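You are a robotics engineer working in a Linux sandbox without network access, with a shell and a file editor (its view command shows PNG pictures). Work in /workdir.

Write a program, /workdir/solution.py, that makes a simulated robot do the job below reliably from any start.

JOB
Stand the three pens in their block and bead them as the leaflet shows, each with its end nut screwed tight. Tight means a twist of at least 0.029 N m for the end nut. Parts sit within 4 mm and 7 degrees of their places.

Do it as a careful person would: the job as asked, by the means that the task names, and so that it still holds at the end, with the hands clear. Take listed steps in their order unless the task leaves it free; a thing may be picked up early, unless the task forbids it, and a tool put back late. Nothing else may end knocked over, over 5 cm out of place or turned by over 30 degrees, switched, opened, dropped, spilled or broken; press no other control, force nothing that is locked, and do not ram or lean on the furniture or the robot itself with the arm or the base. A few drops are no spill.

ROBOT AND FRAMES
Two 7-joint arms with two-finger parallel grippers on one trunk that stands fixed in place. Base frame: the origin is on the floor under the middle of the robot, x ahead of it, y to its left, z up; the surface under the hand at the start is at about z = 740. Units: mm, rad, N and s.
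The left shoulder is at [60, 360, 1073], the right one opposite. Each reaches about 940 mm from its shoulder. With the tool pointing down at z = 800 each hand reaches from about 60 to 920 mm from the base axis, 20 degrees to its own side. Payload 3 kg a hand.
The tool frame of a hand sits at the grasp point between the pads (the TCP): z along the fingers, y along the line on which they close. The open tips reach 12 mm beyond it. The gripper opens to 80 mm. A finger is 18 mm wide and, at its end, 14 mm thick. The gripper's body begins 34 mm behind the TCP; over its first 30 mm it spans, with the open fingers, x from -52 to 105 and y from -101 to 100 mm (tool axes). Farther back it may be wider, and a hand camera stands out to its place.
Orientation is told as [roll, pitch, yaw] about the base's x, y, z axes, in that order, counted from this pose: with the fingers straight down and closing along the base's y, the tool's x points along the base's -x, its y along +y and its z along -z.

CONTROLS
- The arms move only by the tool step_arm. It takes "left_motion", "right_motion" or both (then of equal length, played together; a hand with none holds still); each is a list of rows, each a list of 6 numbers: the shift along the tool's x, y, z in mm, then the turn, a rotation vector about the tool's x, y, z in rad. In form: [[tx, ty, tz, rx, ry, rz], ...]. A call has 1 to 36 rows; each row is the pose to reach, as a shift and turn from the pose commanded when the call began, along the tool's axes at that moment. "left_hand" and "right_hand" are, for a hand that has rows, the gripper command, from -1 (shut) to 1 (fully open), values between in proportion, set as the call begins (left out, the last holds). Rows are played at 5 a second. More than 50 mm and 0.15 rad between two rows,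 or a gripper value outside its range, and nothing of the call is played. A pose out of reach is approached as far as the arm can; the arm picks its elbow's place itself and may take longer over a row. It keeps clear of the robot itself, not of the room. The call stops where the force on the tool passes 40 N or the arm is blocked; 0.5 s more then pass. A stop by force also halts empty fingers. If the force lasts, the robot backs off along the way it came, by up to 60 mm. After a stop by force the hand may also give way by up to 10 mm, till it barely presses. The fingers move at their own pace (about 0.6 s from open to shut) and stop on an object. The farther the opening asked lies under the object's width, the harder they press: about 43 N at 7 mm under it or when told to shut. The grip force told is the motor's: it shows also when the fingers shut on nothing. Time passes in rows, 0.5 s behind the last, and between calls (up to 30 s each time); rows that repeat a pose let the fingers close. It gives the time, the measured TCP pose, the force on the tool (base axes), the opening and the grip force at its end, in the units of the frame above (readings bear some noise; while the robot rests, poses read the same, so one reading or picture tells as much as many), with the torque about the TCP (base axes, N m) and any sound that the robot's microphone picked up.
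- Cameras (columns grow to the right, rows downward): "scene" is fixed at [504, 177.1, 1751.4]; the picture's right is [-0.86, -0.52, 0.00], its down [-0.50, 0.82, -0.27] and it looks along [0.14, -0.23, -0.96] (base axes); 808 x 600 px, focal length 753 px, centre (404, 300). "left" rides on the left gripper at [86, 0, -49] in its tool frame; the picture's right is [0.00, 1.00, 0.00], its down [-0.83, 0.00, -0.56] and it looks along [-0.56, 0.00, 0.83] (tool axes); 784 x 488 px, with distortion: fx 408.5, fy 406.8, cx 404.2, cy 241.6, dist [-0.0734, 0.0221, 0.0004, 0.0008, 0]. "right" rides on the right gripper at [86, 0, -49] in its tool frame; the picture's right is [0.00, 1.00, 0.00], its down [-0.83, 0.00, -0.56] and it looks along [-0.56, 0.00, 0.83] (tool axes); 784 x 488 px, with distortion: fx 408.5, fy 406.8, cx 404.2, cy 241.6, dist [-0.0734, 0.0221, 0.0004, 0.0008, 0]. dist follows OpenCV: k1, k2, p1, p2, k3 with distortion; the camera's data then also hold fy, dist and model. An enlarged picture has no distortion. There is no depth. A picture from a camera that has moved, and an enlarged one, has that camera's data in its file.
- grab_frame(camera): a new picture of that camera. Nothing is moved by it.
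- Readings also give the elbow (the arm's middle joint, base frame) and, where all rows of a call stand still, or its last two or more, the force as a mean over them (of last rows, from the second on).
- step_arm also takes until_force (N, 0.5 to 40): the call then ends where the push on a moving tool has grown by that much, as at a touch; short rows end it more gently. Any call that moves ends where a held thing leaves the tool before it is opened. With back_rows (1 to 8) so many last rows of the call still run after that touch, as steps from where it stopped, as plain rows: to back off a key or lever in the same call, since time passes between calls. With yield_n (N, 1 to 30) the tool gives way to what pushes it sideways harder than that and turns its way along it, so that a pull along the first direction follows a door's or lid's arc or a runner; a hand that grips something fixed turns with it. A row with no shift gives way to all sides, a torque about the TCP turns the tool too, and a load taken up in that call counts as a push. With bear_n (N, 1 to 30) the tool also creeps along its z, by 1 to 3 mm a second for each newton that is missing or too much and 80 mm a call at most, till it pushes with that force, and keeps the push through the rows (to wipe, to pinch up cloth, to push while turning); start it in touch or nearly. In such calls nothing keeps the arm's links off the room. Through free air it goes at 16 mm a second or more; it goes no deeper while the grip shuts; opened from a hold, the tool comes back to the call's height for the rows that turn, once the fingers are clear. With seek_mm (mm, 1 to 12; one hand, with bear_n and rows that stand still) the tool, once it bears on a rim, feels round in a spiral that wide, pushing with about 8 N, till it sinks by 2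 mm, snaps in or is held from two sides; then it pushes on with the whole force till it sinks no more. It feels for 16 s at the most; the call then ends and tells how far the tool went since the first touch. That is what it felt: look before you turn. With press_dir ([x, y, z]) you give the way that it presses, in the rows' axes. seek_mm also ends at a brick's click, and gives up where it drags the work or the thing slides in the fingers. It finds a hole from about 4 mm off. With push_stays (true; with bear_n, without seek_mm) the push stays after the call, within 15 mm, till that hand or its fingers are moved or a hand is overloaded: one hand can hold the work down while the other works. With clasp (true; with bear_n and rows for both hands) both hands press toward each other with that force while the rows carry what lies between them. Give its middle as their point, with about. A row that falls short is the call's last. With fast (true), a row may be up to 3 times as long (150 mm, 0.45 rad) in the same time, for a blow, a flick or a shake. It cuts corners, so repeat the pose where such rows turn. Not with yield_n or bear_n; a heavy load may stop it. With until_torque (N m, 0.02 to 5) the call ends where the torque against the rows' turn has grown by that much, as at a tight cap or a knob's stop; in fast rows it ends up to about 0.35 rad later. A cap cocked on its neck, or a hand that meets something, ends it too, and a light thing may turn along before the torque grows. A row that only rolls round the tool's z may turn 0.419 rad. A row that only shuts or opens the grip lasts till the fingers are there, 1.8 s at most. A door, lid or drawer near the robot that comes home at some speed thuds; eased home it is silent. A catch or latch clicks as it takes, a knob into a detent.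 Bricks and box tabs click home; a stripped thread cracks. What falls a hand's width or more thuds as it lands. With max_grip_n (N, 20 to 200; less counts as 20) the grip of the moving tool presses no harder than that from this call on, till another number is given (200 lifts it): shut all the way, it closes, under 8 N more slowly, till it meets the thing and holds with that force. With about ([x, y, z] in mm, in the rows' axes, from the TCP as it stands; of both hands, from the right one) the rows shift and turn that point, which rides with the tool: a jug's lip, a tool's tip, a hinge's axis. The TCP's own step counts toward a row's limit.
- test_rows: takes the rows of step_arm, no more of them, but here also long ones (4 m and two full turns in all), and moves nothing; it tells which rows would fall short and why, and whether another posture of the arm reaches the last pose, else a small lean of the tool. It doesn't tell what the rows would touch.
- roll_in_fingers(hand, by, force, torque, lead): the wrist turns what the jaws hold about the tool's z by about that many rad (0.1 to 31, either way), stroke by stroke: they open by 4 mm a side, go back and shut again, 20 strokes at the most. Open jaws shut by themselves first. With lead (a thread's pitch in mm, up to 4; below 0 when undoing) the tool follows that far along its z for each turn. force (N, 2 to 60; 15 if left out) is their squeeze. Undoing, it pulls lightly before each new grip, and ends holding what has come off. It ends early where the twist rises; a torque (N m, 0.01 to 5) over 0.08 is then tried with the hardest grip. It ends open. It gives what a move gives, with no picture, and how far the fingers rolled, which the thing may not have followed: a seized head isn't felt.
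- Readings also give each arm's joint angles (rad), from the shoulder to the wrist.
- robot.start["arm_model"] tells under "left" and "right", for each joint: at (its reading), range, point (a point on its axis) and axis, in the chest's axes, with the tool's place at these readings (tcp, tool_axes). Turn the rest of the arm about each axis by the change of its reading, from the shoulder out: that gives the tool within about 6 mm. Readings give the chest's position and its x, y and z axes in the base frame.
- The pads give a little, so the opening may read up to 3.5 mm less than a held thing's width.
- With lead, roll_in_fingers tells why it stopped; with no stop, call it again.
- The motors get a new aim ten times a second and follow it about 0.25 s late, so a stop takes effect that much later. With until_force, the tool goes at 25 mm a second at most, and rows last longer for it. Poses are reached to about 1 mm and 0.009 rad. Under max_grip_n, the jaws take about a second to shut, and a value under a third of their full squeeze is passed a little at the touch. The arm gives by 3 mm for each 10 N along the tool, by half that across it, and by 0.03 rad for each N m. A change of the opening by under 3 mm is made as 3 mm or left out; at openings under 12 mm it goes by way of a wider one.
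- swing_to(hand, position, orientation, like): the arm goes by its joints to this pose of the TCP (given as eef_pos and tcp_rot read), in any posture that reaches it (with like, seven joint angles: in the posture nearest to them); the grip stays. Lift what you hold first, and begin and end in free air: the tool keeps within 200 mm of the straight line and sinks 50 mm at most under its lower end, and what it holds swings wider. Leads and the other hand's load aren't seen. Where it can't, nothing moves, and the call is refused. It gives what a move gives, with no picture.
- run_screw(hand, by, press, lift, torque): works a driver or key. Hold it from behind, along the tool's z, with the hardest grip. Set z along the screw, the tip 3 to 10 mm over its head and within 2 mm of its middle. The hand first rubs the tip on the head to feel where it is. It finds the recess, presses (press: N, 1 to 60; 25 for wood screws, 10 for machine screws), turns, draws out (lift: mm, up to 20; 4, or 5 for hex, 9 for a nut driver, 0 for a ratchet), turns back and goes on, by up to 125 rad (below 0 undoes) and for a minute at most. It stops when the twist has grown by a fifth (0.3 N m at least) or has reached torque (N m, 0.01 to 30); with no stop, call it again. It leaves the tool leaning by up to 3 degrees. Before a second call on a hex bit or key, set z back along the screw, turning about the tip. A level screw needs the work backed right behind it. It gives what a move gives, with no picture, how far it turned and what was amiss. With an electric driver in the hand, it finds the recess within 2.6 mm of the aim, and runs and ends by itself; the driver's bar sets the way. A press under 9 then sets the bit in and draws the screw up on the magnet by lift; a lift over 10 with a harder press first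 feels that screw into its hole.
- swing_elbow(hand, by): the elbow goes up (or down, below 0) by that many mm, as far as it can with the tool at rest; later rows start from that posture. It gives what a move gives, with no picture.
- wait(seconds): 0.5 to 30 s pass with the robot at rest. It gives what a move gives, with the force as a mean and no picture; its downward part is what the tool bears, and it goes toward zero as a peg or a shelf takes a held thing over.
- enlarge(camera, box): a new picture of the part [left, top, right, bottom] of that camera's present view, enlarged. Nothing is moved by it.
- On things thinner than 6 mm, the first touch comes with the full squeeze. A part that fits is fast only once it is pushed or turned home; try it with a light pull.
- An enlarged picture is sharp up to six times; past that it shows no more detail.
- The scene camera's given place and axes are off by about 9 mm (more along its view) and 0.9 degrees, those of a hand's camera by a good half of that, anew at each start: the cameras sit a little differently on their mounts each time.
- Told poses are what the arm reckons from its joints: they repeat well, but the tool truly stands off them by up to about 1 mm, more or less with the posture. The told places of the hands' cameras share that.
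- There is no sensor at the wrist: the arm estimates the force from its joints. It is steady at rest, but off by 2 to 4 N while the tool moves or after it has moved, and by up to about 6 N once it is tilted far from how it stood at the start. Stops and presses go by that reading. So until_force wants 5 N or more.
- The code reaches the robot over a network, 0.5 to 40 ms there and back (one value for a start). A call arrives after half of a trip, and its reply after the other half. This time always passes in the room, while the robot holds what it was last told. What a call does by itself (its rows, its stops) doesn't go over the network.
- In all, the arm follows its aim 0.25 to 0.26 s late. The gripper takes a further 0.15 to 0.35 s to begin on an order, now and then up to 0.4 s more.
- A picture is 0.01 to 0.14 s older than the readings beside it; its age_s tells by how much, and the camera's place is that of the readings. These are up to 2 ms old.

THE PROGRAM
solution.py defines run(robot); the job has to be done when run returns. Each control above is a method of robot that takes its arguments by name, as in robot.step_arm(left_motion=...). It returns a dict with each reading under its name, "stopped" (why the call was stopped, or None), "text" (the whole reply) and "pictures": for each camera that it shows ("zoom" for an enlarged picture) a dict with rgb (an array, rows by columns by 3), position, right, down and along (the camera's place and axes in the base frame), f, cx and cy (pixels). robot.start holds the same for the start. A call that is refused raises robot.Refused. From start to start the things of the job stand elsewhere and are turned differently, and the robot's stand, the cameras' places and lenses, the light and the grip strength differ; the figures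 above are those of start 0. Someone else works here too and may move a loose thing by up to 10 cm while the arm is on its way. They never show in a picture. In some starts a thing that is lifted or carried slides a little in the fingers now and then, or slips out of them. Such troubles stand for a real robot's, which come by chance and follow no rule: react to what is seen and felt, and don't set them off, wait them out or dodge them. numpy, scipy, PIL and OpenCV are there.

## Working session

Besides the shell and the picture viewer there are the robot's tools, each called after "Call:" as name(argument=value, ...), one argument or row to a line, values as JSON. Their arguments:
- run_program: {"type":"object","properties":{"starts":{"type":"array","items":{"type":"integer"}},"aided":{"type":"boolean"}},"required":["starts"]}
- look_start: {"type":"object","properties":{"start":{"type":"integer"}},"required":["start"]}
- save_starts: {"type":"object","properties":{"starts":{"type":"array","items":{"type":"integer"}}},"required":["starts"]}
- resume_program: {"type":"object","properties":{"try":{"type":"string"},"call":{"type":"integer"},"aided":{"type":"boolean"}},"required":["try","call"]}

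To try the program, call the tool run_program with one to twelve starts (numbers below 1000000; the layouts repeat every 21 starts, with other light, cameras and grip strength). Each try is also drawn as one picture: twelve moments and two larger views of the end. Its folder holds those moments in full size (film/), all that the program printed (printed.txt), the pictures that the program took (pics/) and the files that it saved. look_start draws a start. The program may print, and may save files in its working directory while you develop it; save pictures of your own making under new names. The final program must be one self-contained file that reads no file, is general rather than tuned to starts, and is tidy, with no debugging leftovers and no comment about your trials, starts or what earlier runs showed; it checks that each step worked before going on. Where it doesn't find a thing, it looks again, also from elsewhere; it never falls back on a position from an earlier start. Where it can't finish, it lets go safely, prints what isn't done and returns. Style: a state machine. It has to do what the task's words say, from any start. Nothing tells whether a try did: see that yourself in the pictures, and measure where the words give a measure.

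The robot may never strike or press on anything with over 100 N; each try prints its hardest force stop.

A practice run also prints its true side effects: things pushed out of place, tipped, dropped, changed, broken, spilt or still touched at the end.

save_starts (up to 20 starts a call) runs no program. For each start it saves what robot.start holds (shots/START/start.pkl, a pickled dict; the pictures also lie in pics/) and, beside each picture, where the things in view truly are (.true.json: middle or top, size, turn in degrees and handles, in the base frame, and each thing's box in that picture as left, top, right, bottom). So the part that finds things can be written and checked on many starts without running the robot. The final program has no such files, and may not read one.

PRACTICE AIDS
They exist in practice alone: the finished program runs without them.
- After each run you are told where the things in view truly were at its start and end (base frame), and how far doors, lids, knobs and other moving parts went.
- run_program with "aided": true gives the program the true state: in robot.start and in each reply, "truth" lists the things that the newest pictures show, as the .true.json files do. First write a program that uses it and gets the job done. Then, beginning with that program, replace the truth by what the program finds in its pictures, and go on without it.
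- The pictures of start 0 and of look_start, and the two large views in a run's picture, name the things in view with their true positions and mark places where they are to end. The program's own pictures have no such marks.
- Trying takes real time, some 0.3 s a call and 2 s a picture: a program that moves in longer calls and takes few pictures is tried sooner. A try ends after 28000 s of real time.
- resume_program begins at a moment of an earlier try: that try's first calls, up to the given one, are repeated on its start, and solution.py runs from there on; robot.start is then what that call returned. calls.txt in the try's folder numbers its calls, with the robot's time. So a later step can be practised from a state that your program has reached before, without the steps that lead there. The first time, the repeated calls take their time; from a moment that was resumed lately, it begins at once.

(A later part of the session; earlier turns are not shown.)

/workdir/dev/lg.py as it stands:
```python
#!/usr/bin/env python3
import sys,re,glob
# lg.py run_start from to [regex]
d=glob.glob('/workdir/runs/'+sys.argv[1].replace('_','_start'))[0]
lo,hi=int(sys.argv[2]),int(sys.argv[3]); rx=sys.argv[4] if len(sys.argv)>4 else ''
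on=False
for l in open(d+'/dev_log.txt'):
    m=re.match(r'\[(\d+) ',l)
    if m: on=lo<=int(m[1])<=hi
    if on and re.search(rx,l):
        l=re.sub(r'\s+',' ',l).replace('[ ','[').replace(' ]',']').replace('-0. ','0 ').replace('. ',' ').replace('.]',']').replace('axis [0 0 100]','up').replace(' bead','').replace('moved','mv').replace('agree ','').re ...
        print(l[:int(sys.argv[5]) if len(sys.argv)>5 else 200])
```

Call:
run_program(
  starts=[67,70,78,80,68,69,72,75,65,76,77,83],
  aided=true,
)

```text
start 67: the program ran to its end; ended at 1470 s after 1041 calls; force stops 0; side effects: none; picture: runs/034_start67/film.png
truly, at the start (base frame, mm): pen block middle [643.0, 369.0, 763.0], turned -82.0 degrees; pink pen middle [823.0, 385.0, 759.0], turned -83.0 degrees; white round bead middle [638.0, -197.0, 750.0], turned -100.0 degrees; red diamond bead middle [650.0, 112.0, 750.0], turned -90.0 degrees; yellow round bead middle [887.0, 111.0, 750.0], turned 42.0 degrees; teal pen middle [830.0, 334.0, 759.0], turned -83.0 degrees; blue barrel bead middle [738.0, -227.0, 758.0], turned -177.0 degrees; white diamond bead middle [842.0, 30.0, 750.0], turned 64.0 degrees; green round bead middle [709.0, 137.0, 750.0], turned -116.0 degrees; black pen middle [817.0, 434.0, 759.0], turned -83.0 degrees; orange round bead middle [762.0, -283.0, 750.0], turned 116.0 degrees; purple barrel bead middle [716.0, 88.0, 750.0], turned -100.0 degrees; pink diamond bead middle [730.0, -169.0, 758.0], turned -90.0 degrees; end nut middle [780.0, -169.0, 756.0], turned -90.0 degrees; end nut middle [786.0, -104.0, 754.0], turned -109.0 degrees; end nut middle [834.0, -203.0, 754.0], turned -77.0 degrees
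truly, at the end (base frame, mm): pen block middle [648.0, -46.0, 763.0], turned -90.0 degrees; pink pen middle [648.0, 23.0, 822.0], turned -99.0 degrees; white round bead middle [649.0, 22.0, 840.0], turned -143.0 degrees; red diamond bead middle [649.0, 22.0, 860.0], turned -90.0 degrees; yellow round bead middle [650.0, 22.0, 880.0], turned -78.0 degrees; teal pen middle [648.0, -48.0, 822.0], turned -101.0 degrees; blue barrel bead middle [648.0, -49.0, 840.0], turned -123.0 degrees; white diamond bead middle [648.0, -49.0, 860.0], turned 129.0 degrees; green round bead middle [648.0, -50.0, 880.0], turned -64.0 degrees; black pen middle [649.0, -117.0, 822.0], turned -101.0 degrees; orange round bead middle [648.0, -117.0, 840.0], turned 91.0 degrees; purple barrel bead middle [649.0, -117.0, 860.0], turned -23.0 degrees; pink diamond bead middle [649.0, -117.0, 880.0], turned 169.0 degrees; end nut middle [648.0, -50.0, 898.0], turned -65.0 degrees; end nut middle [650.0, 22.0, 898.0], turned 170.0 degrees; end nut middle [649.0, -117.0, 898.0], turned -82.0 degrees
The pink pen stands.
The teal pen stands.
The black pen stands.
The white round bead is on the pink pen.
The blue barrel bead is on the teal pen.
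The orange round bead is on the black pen.
Setback in fetch: the red diamond bead is not where it was
The red diamond bead is on the pink pen.
The white diamond bead is on the teal pen.
The purple barrel bead is on the black pen.
The yellow round bead is on the pink pen.
The green round bead is on the teal pen.
The pink diamond bead is on the black pen.
The steel nut is on the pink pen.
The steel nut is on the teal pen.
The steel nut is on the black pen.
The nut on the black pen is tight.
The nut on the teal pen is tight.
The nut on the pink pen is tight.
The three pens are beaded and their nuts are tight.

start 70: the program ran to its end; ended at 1475 s after 1042 calls; force stops 0; side effects: none; picture: runs/034_start70/film.png
truly, at the start (base frame, mm): pen block middle [764.0, 199.0, 763.0], turned -58.0 degrees; pink pen middle [768.0, 419.0, 759.0], turned -89.0 degrees; white round bead middle [599.0, -138.0, 750.0], turned -55.0 degrees; red diamond bead middle [604.0, -13.0, 750.0], turned -70.0 degrees; yellow round bead middle [597.0, 51.0, 750.0], turned -63.0 degrees; teal pen middle [769.0, 368.0, 759.0], turned -89.0 degrees; blue barrel bead middle [816.0, -273.0, 750.0], turned 15.0 degrees; white diamond bead middle [622.0, 158.0, 750.0], turned -107.0 degrees; green round bead middle [613.0, 205.0, 750.0], turned 173.0 degrees; black pen middle [768.0, 469.0, 759.0], turned -89.0 degrees; orange round bead middle [658.0, -258.0, 750.0], turned 137.0 degrees; purple barrel bead middle [576.0, 120.0, 750.0], turned 124.0 degrees; pink diamond bead middle [652.0, -121.0, 758.0], turned 63.0 degrees; end nut middle [725.0, -137.0, 756.0], turned -97.0 degrees; end nut middle [717.0, -45.0, 754.0], turned -10.0 degrees; end nut middle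 [769.0, -190.0, 756.0], turned -97.0 degrees
truly, at the end (base frame, mm): pen block middle [600.0, 25.0, 763.0], turned -90.0 degrees; pink pen middle [600.0, 94.0, 822.0], turned -101.0 degrees; white round bead middle [601.0, 94.0, 840.0], turned -166.0 degrees; red diamond bead middle [600.0, 93.0, 860.0], turned -31.0 degrees; yellow round bead middle [601.0, 93.0, 880.0], turned -142.0 degrees; teal pen middle [600.0, 24.0, 822.0], turned -101.0 degrees; blue barrel bead middle [600.0, 24.0, 840.0], turned 56.0 degrees; white diamond bead middle [601.0, 23.0, 860.0], turned -37.0 degrees; green round bead middle [601.0, 22.0, 880.0], turned -133.0 degrees; black pen middle [598.0, -45.0, 822.0], turned -100.0 degrees; orange round bead middle [598.0, -46.0, 840.0], turned 154.0 degrees; purple barrel bead middle [597.0, -46.0, 860.0], turned -59.0 degrees; pink diamond bead middle [597.0, -46.0, 880.0], turned -23.0 degrees; end nut middle [601.0, 22.0, 898.0], turned -107.0 degrees; end nut middle [600.0, 92.0, 898.0], turned -48.0 degrees; end nut middle [596.0, -46.0, 898.0], turned -80.0 degrees
The pink pen stands.
The teal pen stands.
The black pen stands.
Setback in fetch: the white round bead is not where it was
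The white round bead is on the pink pen.
The blue barrel bead is on the teal pen.
The orange round bead is on the black pen.
The red diamond bead is on the pink pen.
The white diamond bead is on the teal pen.
The purple barrel bead is on the black pen.
The yellow round bead is on the pink pen.
The green round bead is on the teal pen.
The pink diamond bead is on the black pen.
The steel nut is on the pink pen.
The steel nut is on the teal pen.
The steel nut is on the black pen.
The nut on the black pen is tight.
The nut on the teal pen is tight.
The nut on the pink pen is tight.
The three pens are beaded and their nuts are tight.

start 78: the program ran to its end; ended at 1497 s after 1191 calls; force stops 0; side effects: none; picture: runs/034_start78/film.png
truly, at the start (base frame, mm): pen block middle [766.0, 177.0, 763.0], turned -2.0 degrees; pink pen middle [733.0, 356.0, 759.0], turned -94.0 degrees; white round bead middle [705.0, -211.0, 758.0], turned -77.0 degrees; red diamond bead middle [612.0, -12.0, 750.0], turned -128.0 degrees; yellow round bead middle [589.0, -120.0, 750.0], turned 29.0 degrees; teal pen middle [729.0, 305.0, 759.0], turned -94.0 degrees; blue barrel bead middle [617.0, -289.0, 750.0], turned 174.0 degrees; white diamond bead middle [813.0, 54.0, 750.0], turned 157.0 degrees; green round bead middle [685.0, 49.0, 750.0], turned 174.0 degrees; black pen middle [736.0, 406.0, 759.0], turned -94.0 degrees; orange round bead middle [724.0, -358.0, 750.0], turned 166.0 degrees; purple barrel bead middle [609.0, 148.0, 750.0], turned -34.0 degrees; pink diamond bead middle [621.0, -199.0, 750.0], turned -64.0 degrees; end nut middle [743.0, -217.0, 756.0], turned -90.0 degrees; end nut middle [750.0, -163.0, 754.0], turned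 -139.0 degrees; end nut middle [794.0, -265.0, 756.0], turned -90.0 degrees
truly, at the end (base frame, mm): pen block middle [685.0, 25.0, 763.0], turned -82.0 degrees; pink pen middle [673.0, 95.0, 822.0], turned -93.0 degrees; white round bead middle [673.0, 95.0, 840.0], turned -63.0 degrees; red diamond bead middle [672.0, 95.0, 860.0], turned -121.0 degrees; yellow round bead middle [672.0, 96.0, 880.0], turned 36.0 degrees; teal pen middle [685.0, 25.0, 822.0], turned -75.0 degrees; blue barrel bead middle [685.0, 25.0, 840.0], turned -150.0 degrees; white diamond bead middle [684.0, 26.0, 860.0], turned 154.0 degrees; green round bead middle [685.0, 26.0, 880.0], turned 146.0 degrees; black pen middle [695.0, -45.0, 822.0], turned -76.0 degrees; orange round bead middle [696.0, -45.0, 840.0], turned -167.0 degrees; purple barrel bead middle [696.0, -45.0, 860.0], turned -7.0 degrees; pink diamond bead middle [696.0, -45.0, 880.0], turned -53.0 degrees; end nut middle [784.0, 5.0, 747.0], turned 139.0 degrees; end nut middle [671.0, 96.0, 901.0], turned 176.0 degrees; end nut middle [794.0, -265.0, 756.0], turned -90.0 degrees
Setback in fetch: the white diamond bead is not where it was
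The pink pen stands.
The teal pen stands.
The black pen stands.
The white round bead is on the pink pen.
The blue barrel bead is on the teal pen.
The orange round bead is on the black pen.
The red diamond bead is on the pink pen.
The white diamond bead is on the teal pen.
The purple barrel bead is on the black pen.
The yellow round bead is on the pink pen.
The green round bead is on the teal pen.
The pink diamond bead is on the black pen.
The steel nut is on the pink pen.
Setback in thread: the right arm did not get to [713. -10. 935.]: stopped in row 5 (right hand): the held thing left the tool; the commanded pose is now the measured one
Setback in choose: there is no way to take hold of the next thing
Setback in choose: there is no way to take hold of the next thing
Setback in choose: there is no way to take hold of the next thing
Setback in choose: there is no way to take hold of the next thing
Setback in choose: there is no way to take hold of the next thing
Setback in choose: there is no way to take hold of the next thing
Setback in choose: there is no way to take hold of the next thing
Setback in choose: there is no way to take hold of the next thing
Setback in choose: there is no way to take hold of the next thing
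Setback in choose: there is no way to take hold of the next thing
Setback in choose: there is no way to take hold of the next thing
Not done: the pink pen has a loose nut; the teal pen lacks its steel nut; the black pen lacks its steel nut

start 80: the program ran to its end; ended at 1364 s after 973 calls; force stops 0; side effects: none; picture: runs/034_start80/film.png
truly, at the start (base frame, mm): pen block middle [740.0, 110.0, 763.0], turned -90.0 degrees; pink pen middle [855.0, 386.0, 759.0], turned -97.0 degrees; white round bead middle [604.0, -207.0, 750.0], turned -80.0 degrees; red diamond bead middle [653.0, 6.0, 750.0], turned 27.0 degrees; yellow round bead middle [576.0, 21.0, 750.0], turned 150.0 degrees; teal pen middle [849.0, 336.0, 759.0], turned -97.0 degrees; blue barrel bead middle [851.0, -242.0, 750.0], turned -22.0 degrees; white diamond bead middle [806.0, 116.0, 750.0], turned 118.0 degrees; green round bead middle [636.0, 143.0, 750.0], turned 157.0 degrees; black pen middle [861.0, 436.0, 759.0], turned -97.0 degrees; orange round bead middle [721.0, -248.0, 758.0], turned -19.0 degrees; purple barrel bead middle [676.0, 260.0, 750.0], turned 58.0 degrees; pink diamond bead middle [678.0, -215.0, 758.0], turned 88.0 degrees; end nut middle [725.0, -190.0, 756.0], turned -84.0 degrees; end nut middle [720.0, -142.0, 756.0], turned -84.0 degrees; end nut middle [795.0, -223.0, 754.0], turned 140.0 degrees
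truly, at the end (base frame, mm): pen block middle [599.0, -46.0, 763.0], turned -90.0 degrees; pink pen middle [600.0, 23.0, 822.0], turned -103.0 degrees; white round bead middle [600.0, 23.0, 840.0], turned -133.0 degrees; red diamond bead middle [600.0, 22.0, 860.0], turned 88.0 degrees; yellow round bead middle [600.0, 22.0, 880.0], turned -151.0 degrees; teal pen middle [600.0, -47.0, 822.0], turned -82.0 degrees; blue barrel bead middle [601.0, -47.0, 840.0], turned 8.0 degrees; white diamond bead middle [601.0, -47.0, 860.0], turned 84.0 degrees; green round bead middle [601.0, -47.0, 880.0], turned -163.0 degrees; black pen middle [600.0, -116.0, 822.0], turned -82.0 degrees; orange round bead middle [600.0, -116.0, 840.0], turned -7.0 degrees; purple barrel bead middle [599.0, -116.0, 860.0], turned 33.0 degrees; pink diamond bead middle [600.0, -116.0, 880.0], turned 23.0 degrees; end nut middle [601.0, -47.0, 898.0], turned -85.0 degrees; end nut middle [600.0, 22.0, 898.0], turned 175.0 degrees; end nut middle [600.0, -116.0, 898.0], turned -36.0 degrees
Setback in fetch: the red diamond bead is not where it was
The pink pen stands.
The teal pen stands.
The black pen stands.
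The white round bead is on the pink pen.
The blue barrel bead is on the teal pen.
The orange round bead is on the black pen.
The red diamond bead is on the pink pen.
The white diamond bead is on the teal pen.
The purple barrel bead is on the black pen.
The yellow round bead is on the pink pen.
The green round bead is on the teal pen.
The pink diamond bead is on the black pen.
The steel nut is on the pink pen.
The steel nut is on the teal pen.
The steel nut is on the black pen.
The nut on the black pen is tight.
The nut on the teal pen is tight.
The nut on the pink pen is tight.
The three pens are beaded and their nuts are tight.

start 68: the program ran to its end; ended at 1467 s after 1065 calls; force stops 0; side effects: none; picture: runs/034_start68/film.png
truly, at the start (base frame, mm): pen block middle [723.0, -41.0, 763.0], turned 176.0 degrees; pink pen middle [692.0, 288.0, 759.0], turned -101.0 degrees; white round bead middle [589.0, -339.0, 750.0], turned 76.0 degrees; red diamond bead middle [843.0, 65.0, 750.0], turned 0.0 degrees; yellow round bead middle [596.0, 89.0, 750.0], turned 91.0 degrees; teal pen middle [682.0, 238.0, 759.0], turned -101.0 degrees; blue barrel bead middle [753.0, -395.0, 750.0], turned 32.0 degrees; white diamond bead middle [799.0, 100.0, 750.0], turned -137.0 degrees; green round bead middle [727.0, 157.0, 750.0], turned 131.0 degrees; black pen middle [701.0, 337.0, 759.0], turned -101.0 degrees; orange round bead middle [846.0, -366.0, 750.0], turned 128.0 degrees; purple barrel bead middle [650.0, -113.0, 750.0], turned 30.0 degrees; pink diamond bead middle [588.0, -137.0, 750.0], turned -72.0 degrees; end nut middle [730.0, -269.0, 756.0], turned -90.0 degrees; end nut middle [753.0, -209.0, 754.0], turned -3.0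 degrees; end nut middle [780.0, -317.0, 756.0], turned -90.0 degrees
truly, at the end (base frame, mm): pen block middle [720.0, -22.0, 763.0], turned 105.0 degrees; pink pen middle [740.0, -89.0, 822.0], turned -82.0 degrees; white round bead middle [589.0, -339.0, 750.0], turned 76.0 degrees; red diamond bead middle [665.0, 118.0, 750.0], turned -90.0 degrees; yellow round bead middle [596.0, 89.0, 750.0], turned 91.0 degrees; teal pen middle [720.0, -22.0, 822.0], turned -85.0 degrees; blue barrel bead middle [753.0, -395.0, 750.0], turned 32.0 degrees; white diamond bead middle [799.0, 100.0, 750.0], turned -137.0 degrees; green round bead middle [727.0, 157.0, 750.0], turned 131.0 degrees; black pen middle [660.0, 330.0, 751.0], turned -9.0 degrees; orange round bead middle [846.0, -366.0, 750.0], turned 128.0 degrees; purple barrel bead middle [650.0, -113.0, 750.0], turned 30.0 degrees; pink diamond bead middle [588.0, -137.0, 750.0], turned -72.0 degrees; end nut middle [730.0, -269.0, 756.0], turned -90.0 degrees; end nut middle [645.0, -378.0, 748.0], turned -113.0 degrees; end nut middle [780.0, -317.0, 756.0], turned -90.0 degrees
The pink pen stands.
The teal pen stands.
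Setback in insert: the left arm was stopped in its swing: stopped (left hand): the held thing left the tool; the commanded pose is now the measured one
Setback in fetch: the fingers did not get hold of the black pen
Setback in fetch: the fingers did not get hold of the black pen
Setback in fetch: the fingers did not get hold of the black pen
Setback in fetch: the fingers did not get hold of the black pen
Setback in fetch: the fingers did not get hold of the black pen
Setback in fetch: the fingers did not get hold of the black pen
Setback in fetch: the fingers did not get hold of the black pen
Setback in fetch: the fingers did not get hold of the black pen
Setback in fetch: the fingers did not get hold of the black pen
Setback in fetch: the fingers did not get hold of the black pen
Setback in fetch: the fingers did not get hold of the black pen
Setback in fetch: the fingers did not get hold of the black pen
Not done: the pink pen lacks its white round bead, red diamond bead, yellow round bead, steel nut; the teal pen lacks its blue barrel bead, white diamond bead, green round bead, steel nut; the black pen does not stand

start 69: the program ran to its end; ended at 1407 s after 980 calls; force stops 0; side effects: none; picture: runs/034_start69/film.png
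truly, at the start (base frame, mm): pen block middle [772.0, 139.0, 763.0], turned -169.0 degrees; pink pen middle [664.0, 311.0, 759.0], turned -84.0 degrees; white round bead middle [680.0, -267.0, 758.0], turned -90.0 degrees; red diamond bead middle [610.0, 129.0, 750.0], turned 34.0 degrees; yellow round bead middle [650.0, -58.0, 750.0], turned 149.0 degrees; teal pen middle [669.0, 260.0, 759.0], turned -84.0 degrees; blue barrel bead middle [680.0, -398.0, 750.0], turned 47.0 degrees; white diamond bead middle [853.0, 24.0, 750.0], turned 46.0 degrees; green round bead middle [765.0, 43.0, 750.0], turned 157.0 degrees; black pen middle [658.0, 361.0, 759.0], turned -84.0 degrees; orange round bead middle [898.0, -265.0, 750.0], turned 19.0 degrees; purple barrel bead middle [735.0, -102.0, 758.0], turned 178.0 degrees; pink diamond bead middle [593.0, -213.0, 750.0], turned 69.0 degrees; end nut middle [730.0, -219.0, 756.0], turned -90.0 degrees; end nut middle [730.0, -171.0, 756.0], turned -90.0 degrees; end nut middle [780.0, -267.0, 756.0], turned -90.0 degrees
truly, at the end (base frame, mm): pen block middle [671.0, 25.0, 763.0], turned -97.0 degrees; pink pen middle [680.0, 95.0, 822.0], turned -105.0 degrees; red diamond bead middle [680.0, 94.0, 860.0], turned 10.0 degrees; yellow round bead middle [680.0, 94.0, 880.0], turned 153.0 degrees; teal pen middle [670.0, 24.0, 822.0], turned -108.0 degrees; blue barrel bead middle [670.0, 24.0, 840.0], turned 76.0 degrees; white diamond bead middle [669.0, 24.0, 860.0], turned 41.0 degrees; green round bead middle [669.0, 23.0, 880.0], turned 33.0 degrees; black pen middle [663.0, -45.0, 822.0], turned -110.0 degrees; orange round bead middle [664.0, -45.0, 840.0], turned 164.0 degrees; purple barrel bead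 middle [664.0, -46.0, 860.0], turned 99.0 degrees; pink diamond bead middle [664.0, -46.0, 880.0], turned 79.0 degrees; end nut middle [669.0, 23.0, 898.0], turned -73.0 degrees; end nut middle [680.0, 94.0, 898.0], turned -127.0 degrees; end nut middle [664.0, -47.0, 898.0], turned -63.0 degrees; pen rest middle [636.0, 309.0, 749.0], turned 6.0 degrees
Setback in fetch: the yellow round bead is not where it was
The pink pen stands.
The teal pen stands.
The black pen stands.
The white round bead is on the pink pen.
The blue barrel bead is on the teal pen.
The orange round bead is on the black pen.
The red diamond bead is on the pink pen.
The white diamond bead is on the teal pen.
The purple barrel bead is on the black pen.
The yellow round bead is on the pink pen.
The green round bead is on the teal pen.
The pink diamond bead is on the black pen.
The steel nut is on the pink pen.
The steel nut is on the teal pen.
The steel nut is on the black pen.
The nut on the black pen is tight.
The nut on the teal pen is tight.
The nut on the pink pen is tight.
The three pens are beaded and their nuts are tight.

start 72: the program ran to its end; ended at 1436 s after 1008 calls; force stops 0; side effects: none; picture: runs/034_start72/film.png
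truly, at the start (base frame, mm): pen block middle [757.0, 73.0, 763.0], turned -87.0 degrees; pink pen middle [682.0, 346.0, 759.0], turned -92.0 degrees; white round bead middle [728.0, -334.0, 750.0], turned 53.0 degrees; red diamond bead middle [689.0, -55.0, 750.0], turned 179.0 degrees; yellow round bead middle [675.0, 138.0, 750.0], turned 169.0 degrees; teal pen middle [680.0, 295.0, 759.0], turned -92.0 degrees; blue barrel bead middle [780.0, -350.0, 750.0], turned -86.0 degrees; white diamond bead middle [638.0, -64.0, 750.0], turned -47.0 degrees; green round bead middle [849.0, 98.0, 750.0], turned -74.0 degrees; black pen middle [684.0, 396.0, 759.0], turned -92.0 degrees; orange round bead middle [791.0, -196.0, 750.0], turned 142.0 degrees; purple barrel bead middle [584.0, 50.0, 750.0], turned -169.0 degrees; pink diamond bead middle [603.0, -269.0, 758.0], turned -27.0 degrees; end nut middle [664.0, -252.0, 756.0], turned -82.0 degrees; end nut middle [592.0, -160.0, 754.0], turned -135.0 degrees; end nut middle [736.0, -294.0, 754.0], turned -97.0 degrees
truly, at the end (base frame, mm): pen block middle [732.0, -11.0, 763.0], turned -69.0 degrees; pink pen middle [706.0, 53.0, 822.0], turned -78.0 degrees; white round bead middle [706.0, 52.0, 840.0], turned 157.0 degrees; red diamond bead middle [706.0, 52.0, 860.0], turned -167.0 degrees; yellow round bead middle [706.0, 51.0, 880.0], turned -129.0 degrees; teal pen middle [733.0, -11.0, 822.0], turned -57.0 degrees; blue barrel bead middle [734.0, -11.0, 840.0], turned -60.0 degrees; white diamond bead middle [735.0, -12.0, 860.0], turned -50.0 degrees; green round bead middle [735.0, -12.0, 880.0], turned -58.0 degrees; black pen middle [759.0, -75.0, 822.0], turned -80.0 degrees; orange round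 bead middle [760.0, -75.0, 840.0], turned 72.0 degrees; purple barrel bead middle [760.0, -75.0, 860.0], turned -177.0 degrees; pink diamond bead middle [761.0, -75.0, 880.0], turned -52.0 degrees; end nut middle [736.0, -12.0, 898.0], turned -67.0 degrees; end nut middle [707.0, 51.0, 898.0], turned -178.0 degrees; end nut middle [762.0, -74.0, 898.0], turned -51.0 degrees
Setback in fetch: the pen block is not where it was
The pink pen stands.
The teal pen stands.
The black pen stands.
The white round bead is on the pink pen.
The blue barrel bead is on the teal pen.
The orange round bead is on the black pen.
The red diamond bead is on the pink pen.
The white diamond bead is on the teal pen.
The purple barrel bead is on the black pen.
The yellow round bead is on the pink pen.
The green round bead is on the teal pen.
The pink diamond bead is on the black pen.
The steel nut is on the pink pen.
The steel nut is on the teal pen.
The steel nut is on the black pen.
The nut on the black pen is tight.
The nut on the teal pen is tight.
The nut on the pink pen is tight.
The three pens are beaded and their nuts are tight.

start 75: the program ran to its end; ended at 1316 s after 894 calls; force stops 0; side effects: none; picture: runs/034_start75/film.png
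truly, at the start (base frame, mm): pen block middle [705.0, 110.0, 763.0], turned 120.0 degrees; pink pen middle [759.0, 332.0, 759.0], turned -105.0 degrees; white round bead middle [628.0, -113.0, 750.0], turned 173.0 degrees; red diamond bead middle [817.0, 205.0, 750.0], turned 51.0 degrees; yellow round bead middle [791.0, -46.0, 750.0], turned -95.0 degrees; teal pen middle [746.0, 283.0, 759.0], turned -105.0 degrees; blue barrel bead middle [811.0, -339.0, 750.0], turned -60.0 degrees; white diamond bead middle [592.0, -36.0, 750.0], turned -102.0 degrees; green round bead middle [808.0, -161.0, 758.0], turned -71.0 degrees; black pen middle [772.0, 381.0, 759.0], turned -105.0 degrees; orange round bead middle [624.0, -288.0, 750.0], turned -66.0 degrees; purple barrel bead middle [590.0, 36.0, 750.0], turned 161.0 degrees; pink diamond bead middle [689.0, -221.0, 758.0], turned -92.0 degrees; end nut middle [739.0, -222.0, 756.0], turned -92.0 degrees; end nut middle [740.0, -174.0, 756.0], turned -92.0 degrees; end nut middle [761.0, -269.0, 754.0], turned 34.0 degrees
truly, at the end (base frame, mm): pen block middle [685.0, 24.0, 763.0], turned 98.0 degrees; pink pen middle [695.0, -45.0, 822.0], turned -95.0 degrees; white round bead middle [695.0, -46.0, 840.0], turned 165.0 degrees; red diamond bead middle [695.0, -46.0, 860.0], turned 39.0 degrees; yellow round bead middle [695.0, -46.0, 880.0], turned -86.0 degrees; teal pen middle [686.0, 23.0, 822.0], turned -93.0 degrees; blue barrel bead middle [686.0, 22.0, 840.0], turned -28.0 degrees; white diamond bead middle [686.0, 22.0, 860.0], turned -84.0 degrees; green round bead middle [686.0, 21.0, 880.0], turned -98.0 degrees; black pen middle [674.0, 93.0, 822.0], turned -95.0 degrees; orange round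 bead middle [673.0, 93.0, 840.0], turned -30.0 degrees; purple barrel bead middle [673.0, 92.0, 860.0], turned 136.0 degrees; pink diamond bead middle [673.0, 92.0, 880.0], turned -88.0 degrees; end nut middle [687.0, 21.0, 898.0], turned -71.0 degrees; end nut middle [695.0, -46.0, 898.0], turned -96.0 degrees; end nut middle [672.0, 92.0, 898.0], turned -49.0 degrees
The pink pen stands.
The teal pen stands.
The black pen stands.
The white round bead is on the pink pen.
The blue barrel bead is on the teal pen.
The orange round bead is on the black pen.
The red diamond bead is on the pink pen.
The white diamond bead is on the teal pen.
The purple barrel bead is on the black pen.
The yellow round bead is on the pink pen.
The green round bead is on the teal pen.
The pink diamond bead is on the black pen.
The steel nut is on the pink pen.
The steel nut is on the teal pen.
The steel nut is on the black pen.
The nut on the pink pen is tight.
The nut on the teal pen is tight.
The nut on the black pen is tight.
The three pens are beaded and their nuts are tight.

start 65: the program ran to its end; ended at 763 s after 593 calls; force stops 0; side effects: none; picture: runs/034_start65/film.png
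truly, at the start (base frame, mm): pen block middle [740.0, 60.0, 763.0], turned -90.0 degrees; pink pen middle [716.0, 352.0, 759.0], turned -85.0 degrees; white round bead middle [616.0, -182.0, 750.0], turned -64.0 degrees; red diamond bead middle [640.0, -121.0, 750.0], turned -36.0 degrees; yellow round bead middle [842.0, -4.0, 750.0], turned -24.0 degrees; teal pen middle [720.0, 301.0, 759.0], turned -85.0 degrees; blue barrel bead middle [787.0, -376.0, 750.0], turned -138.0 degrees; white diamond bead middle [827.0, -75.0, 750.0], turned 94.0 degrees; green round bead middle [660.0, -35.0, 750.0], turned 77.0 degrees; black pen middle [712.0, 401.0, 759.0], turned -85.0 degrees; orange round bead middle [832.0, -399.0, 750.0], turned 154.0 degrees; purple barrel bead middle [601.0, -21.0, 750.0], turned -171.0 degrees; pink diamond bead middle [706.0, -240.0, 758.0], turned -88.0 degrees; end nut middle [756.0, -238.0, 756.0], turned -88.0 degrees; end nut middle [754.0, -190.0, 756.0], turned -88.0 degrees; end nut middle [800.0, -270.0, 754.0], turned -89.0 degrees
truly, at the end (base frame, mm): pen block middle [685.0, 38.0, 763.0], turned -83.0 degrees; pink pen middle [675.0, 107.0, 822.0], turned -93.0 degrees; white round bead middle [616.0, -182.0, 750.0], turned -64.0 degrees; red diamond bead middle [640.0, -121.0, 750.0], turned -36.0 degrees; yellow round bead middle [588.0, 39.0, 750.0], turned -24.0 degrees; teal pen middle [223.0, 31.0, 51.0], turned -75.0 degrees; blue barrel bead middle [787.0, -376.0, 750.0], turned -138.0 degrees; white diamond bead middle [827.0, -75.0, 750.0], turned 94.0 degrees; green round bead middle [606.0, -81.0, 750.0], turned 77.0 degrees; black pen middle [712.0, 402.0, 759.0], turned -85.0 degrees; orange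 round bead middle [832.0, -399.0, 750.0], turned 154.0 degrees; purple barrel bead middle [601.0, -21.0, 750.0], turned -171.0 degrees; pink diamond bead middle [706.0, -240.0, 758.0], turned -88.0 degrees; end nut middle [756.0, -238.0, 756.0], turned -88.0 degrees; end nut middle [754.0, -190.0, 756.0], turned -88.0 degrees; end nut middle [723.0, -358.0, 748.0], turned -89.0 degrees
The pink pen stands.
Setback in insert: the left arm was stopped in its swing: stopped (left hand): the held thing left the tool; the commanded pose is now the measured one
Not found: the teal pen
Not found: the teal pen
Not found: the teal pen
Not found: the teal pen
Not found: the teal pen
Not found: the teal pen
Not found: the teal pen
Not found: the teal pen
Not done: the pink pen lacks its white round bead, red diamond bead, yellow round bead, steel nut; the teal pen does not stand; the black pen does not stand

start 76: the program ran to its end; ended at 1296 s after 1016 calls; force stops 0; side effects: bp purple barrel on the floor; picture: runs/034_start76/film.png
truly, at the start (base frame, mm): pen block middle [752.0, -101.0, 763.0], turned 7.0 degrees; pink pen middle [713.0, 133.0, 759.0], turned -108.0 degrees; white round bead middle [778.0, -462.0, 750.0], turned 108.0 degrees; red diamond bead middle [827.0, 0.0, 750.0], turned 162.0 degrees; yellow round bead middle [594.0, -167.0, 750.0], turned 98.0 degrees; teal pen middle [697.0, 84.0, 759.0], turned -108.0 degrees; blue barrel bead middle [575.0, -347.0, 750.0], turned -149.0 degrees; white diamond bead middle [663.0, -15.0, 750.0], turned 26.0 degrees; green round bead middle [873.0, -147.0, 750.0], turned -41.0 degrees; black pen middle [728.0, 180.0, 759.0], turned -108.0 degrees; orange round bead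 middle [647.0, -400.0, 750.0], turned -51.0 degrees; purple barrel bead middle [577.0, -110.0, 750.0], turned -130.0 degrees; pink diamond bead middle [729.0, -313.0, 758.0], turned -72.0 degrees; end nut middle [793.0, -306.0, 756.0], turned -95.0 degrees; end nut middle [797.0, -258.0, 756.0], turned -95.0 degrees; end nut middle [838.0, -358.0, 756.0], turned -95.0 degrees
truly, at the end (base frame, mm): pen block middle [673.0, -106.0, 763.0], turned -82.0 degrees; pink pen middle [663.0, -36.0, 822.0], turned -90.0 degrees; white round bead middle [663.0, -37.0, 840.0], turned 151.0 degrees; red diamond bead middle [827.0, 0.0, 750.0], turned 162.0 degrees; yellow round bead middle [594.0, -167.0, 750.0], turned 98.0 degrees; teal pen middle [672.0, -107.0, 822.0], turned -75.0 degrees; blue barrel bead middle [671.0, -107.0, 840.0], turned -124.0 degrees; white diamond bead middle [607.0, 38.0, 750.0], turned 27.0 degrees; green round bead middle [608.0, -299.0, 750.0], turned 118.0 degrees; black pen middle [682.0, -175.0, 822.0], turned -92.0 degrees; orange round bead middle [647.0, -396.0, 750.0], turned -57.0 degrees; purple barrel bead middle [257.0, -116.0, 9.0], turned -83.0 degrees; pink diamond bead middle [729.0, -313.0, 758.0], turned -72.0 degrees; end nut middle [793.0, -306.0, 756.0], turned -95.0 degrees; end nut middle [797.0, -258.0, 756.0], turned -95.0 degrees; end nut middle [838.0, -358.0, 756.0], turned -95.0 degrees
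Setback in lift: the green round bead does not sit well in the fingers
The pink pen stands.
The teal pen stands.
The black pen stands.
The white round bead is on the pink pen.
The blue barrel bead is on the teal pen.
Setback in thread: the orange round bead does not go onto the rod
Not found: the purple barrel bead
Not found: the purple barrel bead
Not found: the purple barrel bead
Not found: the purple barrel bead
Not found: the purple barrel bead
Not found: the purple barrel bead
Not found: the purple barrel bead
Not found: the purple barrel bead
Not done: the pink pen lacks its red diamond bead, yellow round bead, steel nut; the teal pen lacks its white diamond bead, green round bead, steel nut; the black pen lacks its orange round bead, purple barrel bead, pink diamond bead, steel nut

start 77: the program ran to its end; ended at 1391 s after 983 calls; force stops 0; side effects: none; picture: runs/034_start77/film.png
truly, at the start (base frame, mm): pen block middle [741.0, 1.0, 763.0], turned 3.0 degrees; pink pen middle [811.0, 259.0, 759.0], turned -66.0 degrees; white round bead middle [715.0, -366.0, 750.0], turned -31.0 degrees; red diamond bead middle [687.0, -68.0, 750.0], turned 140.0 degrees; yellow round bead middle [637.0, -101.0, 750.0], turned 151.0 degrees; teal pen middle [832.0, 212.0, 759.0], turned -66.0 degrees; blue barrel bead middle [793.0, -286.0, 749.0], turned -174.0 degrees; white diamond bead middle [689.0, -132.0, 750.0], turned 170.0 degrees; green round bead middle [808.0, 80.0, 750.0], turned -87.0 degrees; black pen middle [791.0, 304.0, 759.0], turned -66.0 degrees; orange round bead middle [795.0, -336.0, 750.0], turned -57.0 degrees; purple barrel bead middle [737.0, -149.0, 758.0], turned -108.0 degrees; pink diamond bead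 middle [762.0, -198.0, 758.0], turned -82.0 degrees; end nut middle [811.0, -191.0, 756.0], turned -82.0 degrees; end nut middle [805.0, -143.0, 756.0], turned -82.0 degrees; end nut middle [867.0, -232.0, 756.0], turned -82.0 degrees
truly, at the end (base frame, mm): pen block middle [660.0, 47.0, 763.0], turned -82.0 degrees; pink pen middle [652.0, 117.0, 822.0], turned -93.0 degrees; white round bead middle [652.0, 117.0, 840.0], turned 2.0 degrees; red diamond bead middle [653.0, 117.0, 860.0], turned 133.0 degrees; yellow round bead middle [653.0, 117.0, 880.0], turned 140.0 degrees; teal pen middle [660.0, 47.0, 822.0], turned -73.0 degrees; blue barrel bead middle [660.0, 46.0, 840.0], turned -89.0 degrees; white diamond bead middle [660.0, 46.0, 860.0], turned 100.0 degrees; green round bead middle [660.0, 46.0, 880.0], turned 170.0 degrees; black pen middle [670.0, -23.0, 822.0], turned -71.0 degrees; orange round bead middle [669.0, -22.0, 840.0], turned -27.0 degrees; purple barrel bead middle [670.0, -23.0, 860.0], turned -74.0 degrees; pink diamond bead middle [670.0, -23.0, 880.0], turned -67.0 degrees; end nut middle [660.0, 47.0, 898.0], turned -66.0 degrees; end nut middle [654.0, 117.0, 898.0], turned -87.0 degrees; end nut middle [670.0, -23.0, 898.0], turned -65.0 degrees
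The pink pen stands.
The teal pen stands.
The black pen stands.
The white round bead is on the pink pen.
The blue barrel bead is on the teal pen.
The orange round bead is on the black pen.
The red diamond bead is on the pink pen.
The white diamond bead is on the teal pen.
The purple barrel bead is on the black pen.
Setback in thread: the yellow round bead does not go onto the rod
The yellow round bead is on the pink pen.
The green round bead is on the teal pen.
The pink diamond bead is on the black pen.
The steel nut is on the pink pen.
The steel nut is on the teal pen.
The steel nut is on the black pen.
The nut on the black pen is tight.
The nut on the teal pen is tight.
The nut on the pink pen is tight.
The three pens are beaded and their nuts are tight.

start 83: the program ran to its end; ended at 1312 s after 919 calls; force stops 0; side effects: none; picture: runs/034_start83/film.png
truly, at the start (base frame, mm): pen block middle [675.0, 125.0, 763.0], turned 142.0 degrees; pink pen middle [831.0, 312.0, 759.0], turned -89.0 degrees; white round bead middle [586.0, -286.0, 750.0], turned -22.0 degrees; red diamond bead middle [646.0, -49.0, 750.0], turned 126.0 degrees; yellow round bead middle [803.0, -134.0, 758.0], turned 69.0 degrees; teal pen middle [833.0, 261.0, 759.0], turned -89.0 degrees; blue barrel bead middle [869.0, -236.0, 750.0], turned 163.0 degrees; white diamond bead middle [711.0, -98.0, 758.0], turned -142.0 degrees; green round bead middle [815.0, -35.0, 750.0], turned -118.0 degrees; black pen middle [830.0, 362.0, 759.0], turned -89.0 degrees; orange round bead middle [687.0, -361.0, 750.0], turned -3.0 degrees; purple barrel bead middle [808.0, 78.0, 750.0], turned -59.0 degrees; pink diamond bead middle [641.0, -232.0, 750.0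], turned -115.0 degrees; end nut middle [730.0, -219.0, 756.0], turned -90.0 degrees; end nut middle [730.0, -171.0, 756.0], turned -90.0 degrees; end nut middle [780.0, -267.0, 756.0], turned -90.0 degrees
truly, at the end (base frame, mm): pen block middle [636.0, 39.0, 763.0], turned 98.0 degrees; pink pen middle [646.0, -31.0, 822.0], turned -95.0 degrees; white round bead middle [646.0, -31.0, 840.0], turned -7.0 degrees; red diamond bead middle [646.0, -31.0, 860.0], turned 125.0 degrees; yellow round bead middle [646.0, -32.0, 880.0], turned 97.0 degrees; teal pen middle [637.0, 39.0, 822.0], turned -90.0 degrees; blue barrel bead middle [638.0, 39.0, 840.0], turned 135.0 degrees; white diamond bead middle [639.0, 39.0, 860.0], turned 85.0 degrees; green round bead middle [639.0, 39.0, 880.0], turned -39.0 degrees; black pen middle [627.0, 108.0, 822.0], turned -90.0 degrees; orange round bead middle [626.0, 108.0, 840.0], turned 39.0 degrees; purple barrel bead middle [626.0, 108.0, 860.0], turned -10.0 degrees; pink diamond bead middle [626.0, 108.0, 880.0], turned 23.0 degrees; end nut middle [646.0, -32.0, 898.0], turned -101.0 degrees; end nut middle [627.0, 108.0, 898.0], turned -60.0 degrees; end nut middle [640.0, 39.0, 898.0], turned -52.0 degrees
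The pink pen stands.
The teal pen stands.
The black pen stands.
The white round bead is on the pink pen.
The blue barrel bead is on the teal pen.
The orange round bead is on the black pen.
The red diamond bead is on the pink pen.
The white diamond bead is on the teal pen.
The purple barrel bead is on the black pen.
The yellow round bead is on the pink pen.
The green round bead is on the teal pen.
The pink diamond bead is on the black pen.
The steel nut is on the pink pen.
The steel nut is on the teal pen.
The steel nut is on the black pen.
The nut on the pink pen is tight.
The nut on the teal pen is tight.
The nut on the black pen is tight.
The three pens are beaded and their nuts are tight.
```

```bash
cd /workdir && for s in 65 68 78; do echo == $s; grep -n "left the tool" runs/034_start$s/dev_log.txt | head -3; done; n=$(grep -m1 "left the tool" runs/034_start65/dev_log.txt | sed 's/^\[\([0-9]*\) .*/\1/'); python3 dev/lg.py 034_65 $((n-22)) $((n+3)) '' 170; sed -n "$((n-8)),$((n+2))p" runs/034_start65/calls.txt | cut -c1-260
```

```text
== 65
113:[344 451s]   STOP swing_to stopped (left hand): the held thing left the tool; the commanded pose is now the measured one [ 480.1 -481.7 1050. ]
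115:[344 451s] SETBACK the left arm was stopped in its swing: stopped (left hand): the held thing left the tool; the commanded pose is now the measured one
== 68
115:[341 441s]   STOP swing_to stopped (left hand): the held thing left the tool; the commanded pose is now the measured one [ 480.4 -480.5 1050.2]
117:[341 441s] SETBACK the left arm was stopped in its swing: stopped (left hand): the held thing left the tool; the commanded pose is now the measured one
== 78
286:[766 963s]   STOP step_arm stopped in row 5 (right hand): the held thing left the tool; the commanded pose is now the measured one [720.1 -58.3 934.7]
288:[766 963s] SETBACK the right arm did not get to [713. -10. 935.]: stopped in row 5 (right hand): the held thing left the tool; the commanded pose is now the measured one
[328 427s] fit 2 [684.8 38.3 739.6] mv [1.4 0.5 -0.2] az -83.1 share 0.81 
[328 427s] loc 2 [684.8 38.3 762.8] mv [1.4 0.5 -0.2] up 0.89 | pen block err [-0.2 0.3 -0.2] t 0 
[328 427s] loc 2 [674 106.9 841.7] mv [0 -0.4 0.6] axis [-2.4 -0.5 100] 0.72 | pink pen err [-1 -0.1 19.7] t 1 
[328 427s] choose 
[328 427s] fetch teal pen left [702.4 299.6 763.1] [4.6 -11.9] off [-55.5 0 14.1] 
[333 438s] loc 1 [719.9 301.9 760.9] mv [1.3 1.1 -0] axis [99.7 7.9 0.2] 0.78 | teal pen err [-0.1 -0.1 1.9] t 90 
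[338 444s] grip 9.7 
[338 444s] lift 
[339 444s] loc 1 [737.1 303.1 760.5] mv [-0.3 0.1 0] axis [99.7 7.9 -0.3] 0.77 | teal pen err [17.1 1.1 0.5] t 90 
[341 446s] loc 1 [736.6 303.8 790.8] mv [-0.1 0 0.2] axis [99.7 7.9 -0.1] 0.72 | teal pen err [17.6 1.8 0.8] t 90 
[341 446s] insert teal pen left [703.5 300.3 762.6] [4.6 -12] off [-55.5 -0.2 14.2] 
[344 451s] STOP swing_to stopped (left hand): the held thing left the tool; the commanded pose is now the measured one [480.1 -481.7 1050] 
[344 451s] SOUND heard: thud, thud 
[344 451s] SETBACK the left arm was stopped in its swing: stopped (left hand): the held thing left the tool; the commanded pose is now the measured one 
[344 451s] recover 
[345 452s] SOUND heard: thud 
336 442.5 s step_arm
337 443.4 s step_arm
338 444.5 s step_arm
339 444.5 s enlarge
340 445.7 s step_arm
341 445.7 s enlarge
342 447.1 s step_arm
343 448.2 s step_arm
344 450.9 s swing_to
345 452.0 s step_arm
346 453.1 s step_arm
```

```bash
cd /workdir && n=$(grep -m1 "left the tool" runs/034_start68/dev_log.txt | sed 's/^\[\([0-9]*\) .*/\1/'); python3 dev/lg.py 034_68 $((n-12)) $((n+110)) 'SETB|STOP|fetch|grip|pen|insert|SOUND|NOTE' 170; sed -n "$((n-4)),$((n+2))p" runs/034_start68/calls.txt | cut -c1-260
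```

```text
[332 432s] loc 1 [700.9 339 759.6] mv [-1.3 1.7 0] axis [98.2 -18.9 0.1] 0.82 | black pen err [-0.1 0 0.6] t 90 
[335 437s] grip 9.9 
[336 437s] loc 1 [719.8 335.7 761.7] mv [1.7 -0.2 1.3] axis [98.2 -18.9 1] 0.74 | black pen err [17.8 -3.3 2.7] t 90 
[338 438s] loc 1 [719.5 335.3 791.3] mv [0 0 -0.8] axis [98.2 -18.9 1] 0.67 | black pen err [18.5 -2.7 2.3] t 90 
[338 438s] insert black pen left [684.7 342.2 763] [-11 -12] off [-53.9 -0.1 12.8] 
[341 441s] STOP swing_to stopped (left hand): the held thing left the tool; the commanded pose is now the measured one [480.4 -480.5 1050.2] 
[341 441s] SOUND heard: thud 
[341 441s] SETBACK the left arm was stopped in its swing: stopped (left hand): the held thing left the tool; the commanded pose is now the measured one 
[360 466s] find_pens 
[367 480s] loc 2 [720.4 -21.4 762.9] mv [-1.6 0.6 -0.3] up 0.86 | pen block err [0.4 0.6 -0.1] t 0 
[373 486s] loc 2 [740.8 -88.2 841.4] mv [-2.3 -0.7 0.3] axis [3.9 1.4 99.9] 0.77 | pink pen err [0.8 0.8 19.4] t 2 
[373 486s] loc 2 [741.7 -92 837] mv [0.5 -3.8 -2.9] axis [3.3 1.2 99.9] 0.02 | pink pen err [1.7 -3 15] t 2 
[373 486s] loc 2 [738.8 -83.4 862.6] mv [-3 4.5 2.6] axis [3.3 1.2 99.9] 0.04 | pink pen err [-1.2 5.6 40.6] t 2 
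[373 486s] loc 2 [746.7 -91.3 877.6] mv [4.3 -3.7 -2.3] axis [3.3 1.2 99.9] -0.00 | pink pen err [6.7 -2.3 55.6] t 2 
[373 486s] loc 2 [747.7 -89.9 897.6] mv [4.7 -2.5 -1.3] axis [3.3 1.2 99.9] 0.12 | pink pen err [7.7 -0.9 75.6] t 2 
[377 489s] loc 2 [718.8 -21.4 841.7] mv [-1.8 -0.1 0.5] axis [0.2 0.1 100] 0.81 | teal pen err [-1.2 0.6 19.7] t 0 
[377 489s] loc 2 [717.4 -25.4 837] mv [-2.3 -4.1 -3.2] axis [-1.3 0.1 100] 0.11 | teal pen err [-2.6 -3.4 15] t 0 
[377 489s] loc 2 [723.4 -25.3 862.5] mv [4 -4 2.4] axis [-1.3 0.1 100] 0.03 | teal pen err [3.4 -3.3 40.5] t 0 
[377 489s] loc 2 [723.6 -25.5 878.8] mv [4.5 -4.1 -1.4] axis [-1.3 0.1 100] 0.07 | teal pen err [3.6 -3.5 56.8] t 0 
[377 489s] loc 2 [720.6 -25.4 899.4] mv [1.7 -4.1 0.2] axis [-1.3 0.1 100] 0.15 | teal pen err [0.6 -3.4 77.4] t 0 
[391 507s] loc 2 [661.4 328.2 746.4] mv [3.6 1.4 -6.9] axis [19.7 98 -0.9] 0.71 | black pen err [4.4 -1.8 -4.6] t 90 
[391 507s] loc 2 [655 282.7 745.2] mv [9.8 1.4 -9.2] axis [-21.1 -97.8 0.5] 0.35 | black pen err [-2 -47.3 -5.8] t 90 
[391 507s] fetch black pen left [658.3 313 755.2] [78.7 -12.5] off [-54.8 0 20.5] 
[397 520s] STOP step_arm stopped in row 1 (left hand): until_force [658.7 313.2 770.9] 
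[397 520s] SETBACK the fingers did not get hold of the black pen 
[417 543s] find_pens 
[424 558s] loc 2 [720.7 -21.2 763] mv [-1.3 0.8 -0.2] up 0.86 | pen block err [0.7 0.8 -0] t 0 
[430 565s] loc 2 [740.8 -88 841.5] mv [-2.5 -0.7 0.3] axis [4 1.4 99.9] 0.79 | pink pen err [0.8 1 19.5] t 2 
[430 565s] loc 2 [739.3 -92.1 837.6] mv [-1.9 -4.1 -2.4] axis [3.2 1.2 99.9] 0.03 | pink pen err [-0.7 -3.1 15.6] t 2 
[430 565s] loc 2 [738.7 -83.2 861.8] mv [-3.2 4.5 1.9] axis [3.2 1.2 99.9] 0.03 | pink pen err [-1.3 5.8 39.8] t 2 
[430 565s] loc 2 [747.4 -91.1 877.9] mv [4.9 -3.6 -2] axis [3.2 1.2 99.9] 0.02 | pink pen err [7.4 -2.1 55.9] t 2 
[430 565s] loc 2 [739.7 -82.9 895.7] mv [-3.4 4.3 -3.2] axis [3.2 1.2 99.9] 0.14 | pink pen err [-0.3 6.1 73.7] t 2 
[434 568s] loc 2 [719 -21.2 841.6] mv [-1.9 -0.1 0.4] axis [0.3 0.1 100] 0.82 | teal pen err [-1 0.8 19.6] t 0 
[434 568s] loc 2 [717.2 -24.8 836.5] mv [-2.7 -3.6 -3.6] axis [-1.4 0 100] 0.11 | teal pen err [-2.8 -2.8 14.5] t 0 
[434 568s] loc 2 [724.3 -25 863] mv [4.7 -3.8 2.9] axis [-1.4 0 100] 0.04 | teal pen err [4.3 -3 41] t 0 
[434 568s] loc 2 [724.8 -25.2 878] mv [5.5 -4 -2.1] axis [-1.4 0 100] 0.09 | teal pen err [4.8 -3.2 56] t 0 
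[434 568s] loc 2 [720.7 -25 900.4] mv [1.7 -3.9 1.2] axis [-1.4 0 100] 0.12 | teal pen err [0.7 -3 78.4] t 0 
[448 587s] loc 2 [662 328.3 745.4] mv [4.2 1.5 -7.8] axis [19.8 98 -1.1] 0.72 | black pen err [5 -2.7 -5.6] t 90 
[448 587s] loc 2 [647.7 282.2 753.5] mv [1.1 1.1 -1.7] axis [-19.1 -98.1 1.6] 0.36 | black pen err [-9.3 -48.8 2.5] t 90 
[448 587s] fetch black pen left [657.4 305.3 755.2] [78.6 -12.6] off [-46.9 0 19.7] 
337 437.8 s step_arm
338 437.8 s enlarge
339 439.2 s step_arm
340 440.3 s step_arm
341 441.0 s swing_to
342 442.1 s step_arm
343 443.4 s step_arm
```

```bash
cd /workdir && python3 dev/lg.py 034_76 0 1100 'SETB|STOP|fetch|SOUND|NOTE|set_down|thread|insert|recover|purple' 150 | head -90
```

```text
[118 159s] loc 2 [575.2 -109.6 749.3] mv [0.4 0 -0.5] up 0.90 | purple barrel err [-1.8 0.4 -0.7] t 0 
[118 159s] rec barrel [575.2 -109.6 749.3] mv [-0.8 0.4 -3.7] up 0.90 | purple barrel err [-1.8 0.4 -0.7] t 0 
[175 222s] fetch white diamond right [660.6 -14.7 753.5] [105 0] off [0 0 4] 
[189 242s] set_down white diamond right [661.1 -13.1 753.9] [105 0] off [-0.2 0 4.4] 
[203 260s] fetch pen block right [750 -99 774] [187.3 0] off [0 0 36] 
[218 284s] set_down pen block right [749.3 -99.8 773.8] [187.4 0] off [-0.8 0 35.9] 
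[231 300s] fetch green round right [870.8 -146.4 755.4] [182.2 -15] off [0.8 0 6.4] 
[245 316s] set_down green round right [870.8 -145.8 755.6] [182 -15.1] off [1.4 0 6.4] 
[264 344s] fetch green round right [769.8 -139.3 755.4] [52.2 -15] off [0.8 0 6.4] 
[275 359s] SETBACK the green round does not sit well in the fingers 
[275 359s] recover 
[276 359s] STOP step_arm stopped in row 1 (right hand): the held thing left the tool; the commanded pose is now the measured one [770.3 -139.4 785.7] 
[321 427s] fetch green round right [773.8 -135 755.1] [212 12] off [-0.6 0 6.1] 
[335 445s] set_down green round right [773.6 -135.4 755.2] [211.8 11.7] off [-0.8 0 6.2] 
[346 459s] fetch green round right [662.9 -325.1 756.5] [9.7 35] off [-2.3 0 7.3] 
[359 478s] set_down green round right [663.8 -324.7 756.2] [9.7 34.8] off [-2 0 7.1] 
[373 497s] fetch pink pen left [696 138.2 763.1] [-18.7 -11.9] off [-55.6 0 13.7] 
[386 517s] insert pink pen left [699.2 137 763.5] [-18.7 -12] off [-55 0.6 14.7] 
[400 534s] STOP step_arm stopped in row 7 (left hand): until_force [660.4 -36.9 829.6] 
[407 541s] fetch teal pen left [680.2 89.3 761.5] [-18.7 0] off [-57 0 0.6] 
[420 558s] insert teal pen left [682.4 89.5 762.7] [-18.7 0.1] off [-56 0.4 1.3] 
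[435 576s] STOP step_arm stopped in row 7 (left hand): until_force [670.2 -105.7 828.9] 
[436 577s] STOP step_arm stopped in row 3 (left hand): until_force [670.5 -105.7 828.9] 
[437 580s] STOP step_arm stopped in row 3 (left hand): it sank and bears again, or is held from two sides; the commanded pose is now the measured one 
[439 583s] SOUND heard: thud 
[443 585s] fetch black pen left [712.8 185.4 763.1] [-18.8 -11.6] off [-55.5 0 14.6] 
[457 604s] insert black pen left [713.6 184.7 762.8] [-18.5 -11.4] off [-54 0.2 13.9] 
[476 626s] fetch white round right [776 -460.8 753.5] [165 0] off [0 0 4.1] 
[490 645s] thread white round right [775.4 -460.4 752.9] [165 -0] off [-0.4 0 3.5] 
[504 659s] fetch blue barrel right [573.6 -346.6 753.5] [180 0] off [0 0 4.4] 
[517 673s] thread blue barrel right [573.5 -345.8 753.6] [180 -0.3] off [0.3 0 4.4] 
[530 687s] fetch orange round right [645.5 -398.7 753.5] [180 0] off [0 0 4.7] 
[541 701s] thread orange round right [644.7 -398.8 753.5] [180.1 -0.3] off [-0.7 0 4.7] 
[553 712s] STOP step_arm stopped in row 4 (right hand): until_force [680.2 -174.4 909] 
[567 722s] STOP step_arm stopped in row 4 (right hand): until_force [680.3 -174.2 908.9] 
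[582 734s] STOP step_arm stopped in row 4 (right hand): until_force [680.1 -174.9 908.8] 
[584 736s] SETBACK the orange round does not go onto the rod 
[584 736s] recover 
[652 830s] NOTE right hand out of reach, approached as far as the arm can: row 3 (row 3: joint 7 at its end (1 is at the shoulder); short by 5.0 mm an
[653 831s] NOTE right hand out of reach, approached as far as the arm can: row 1 (row 1: joint 7 at its end (1 is at the shoulder); short by 3.0 mm an
```

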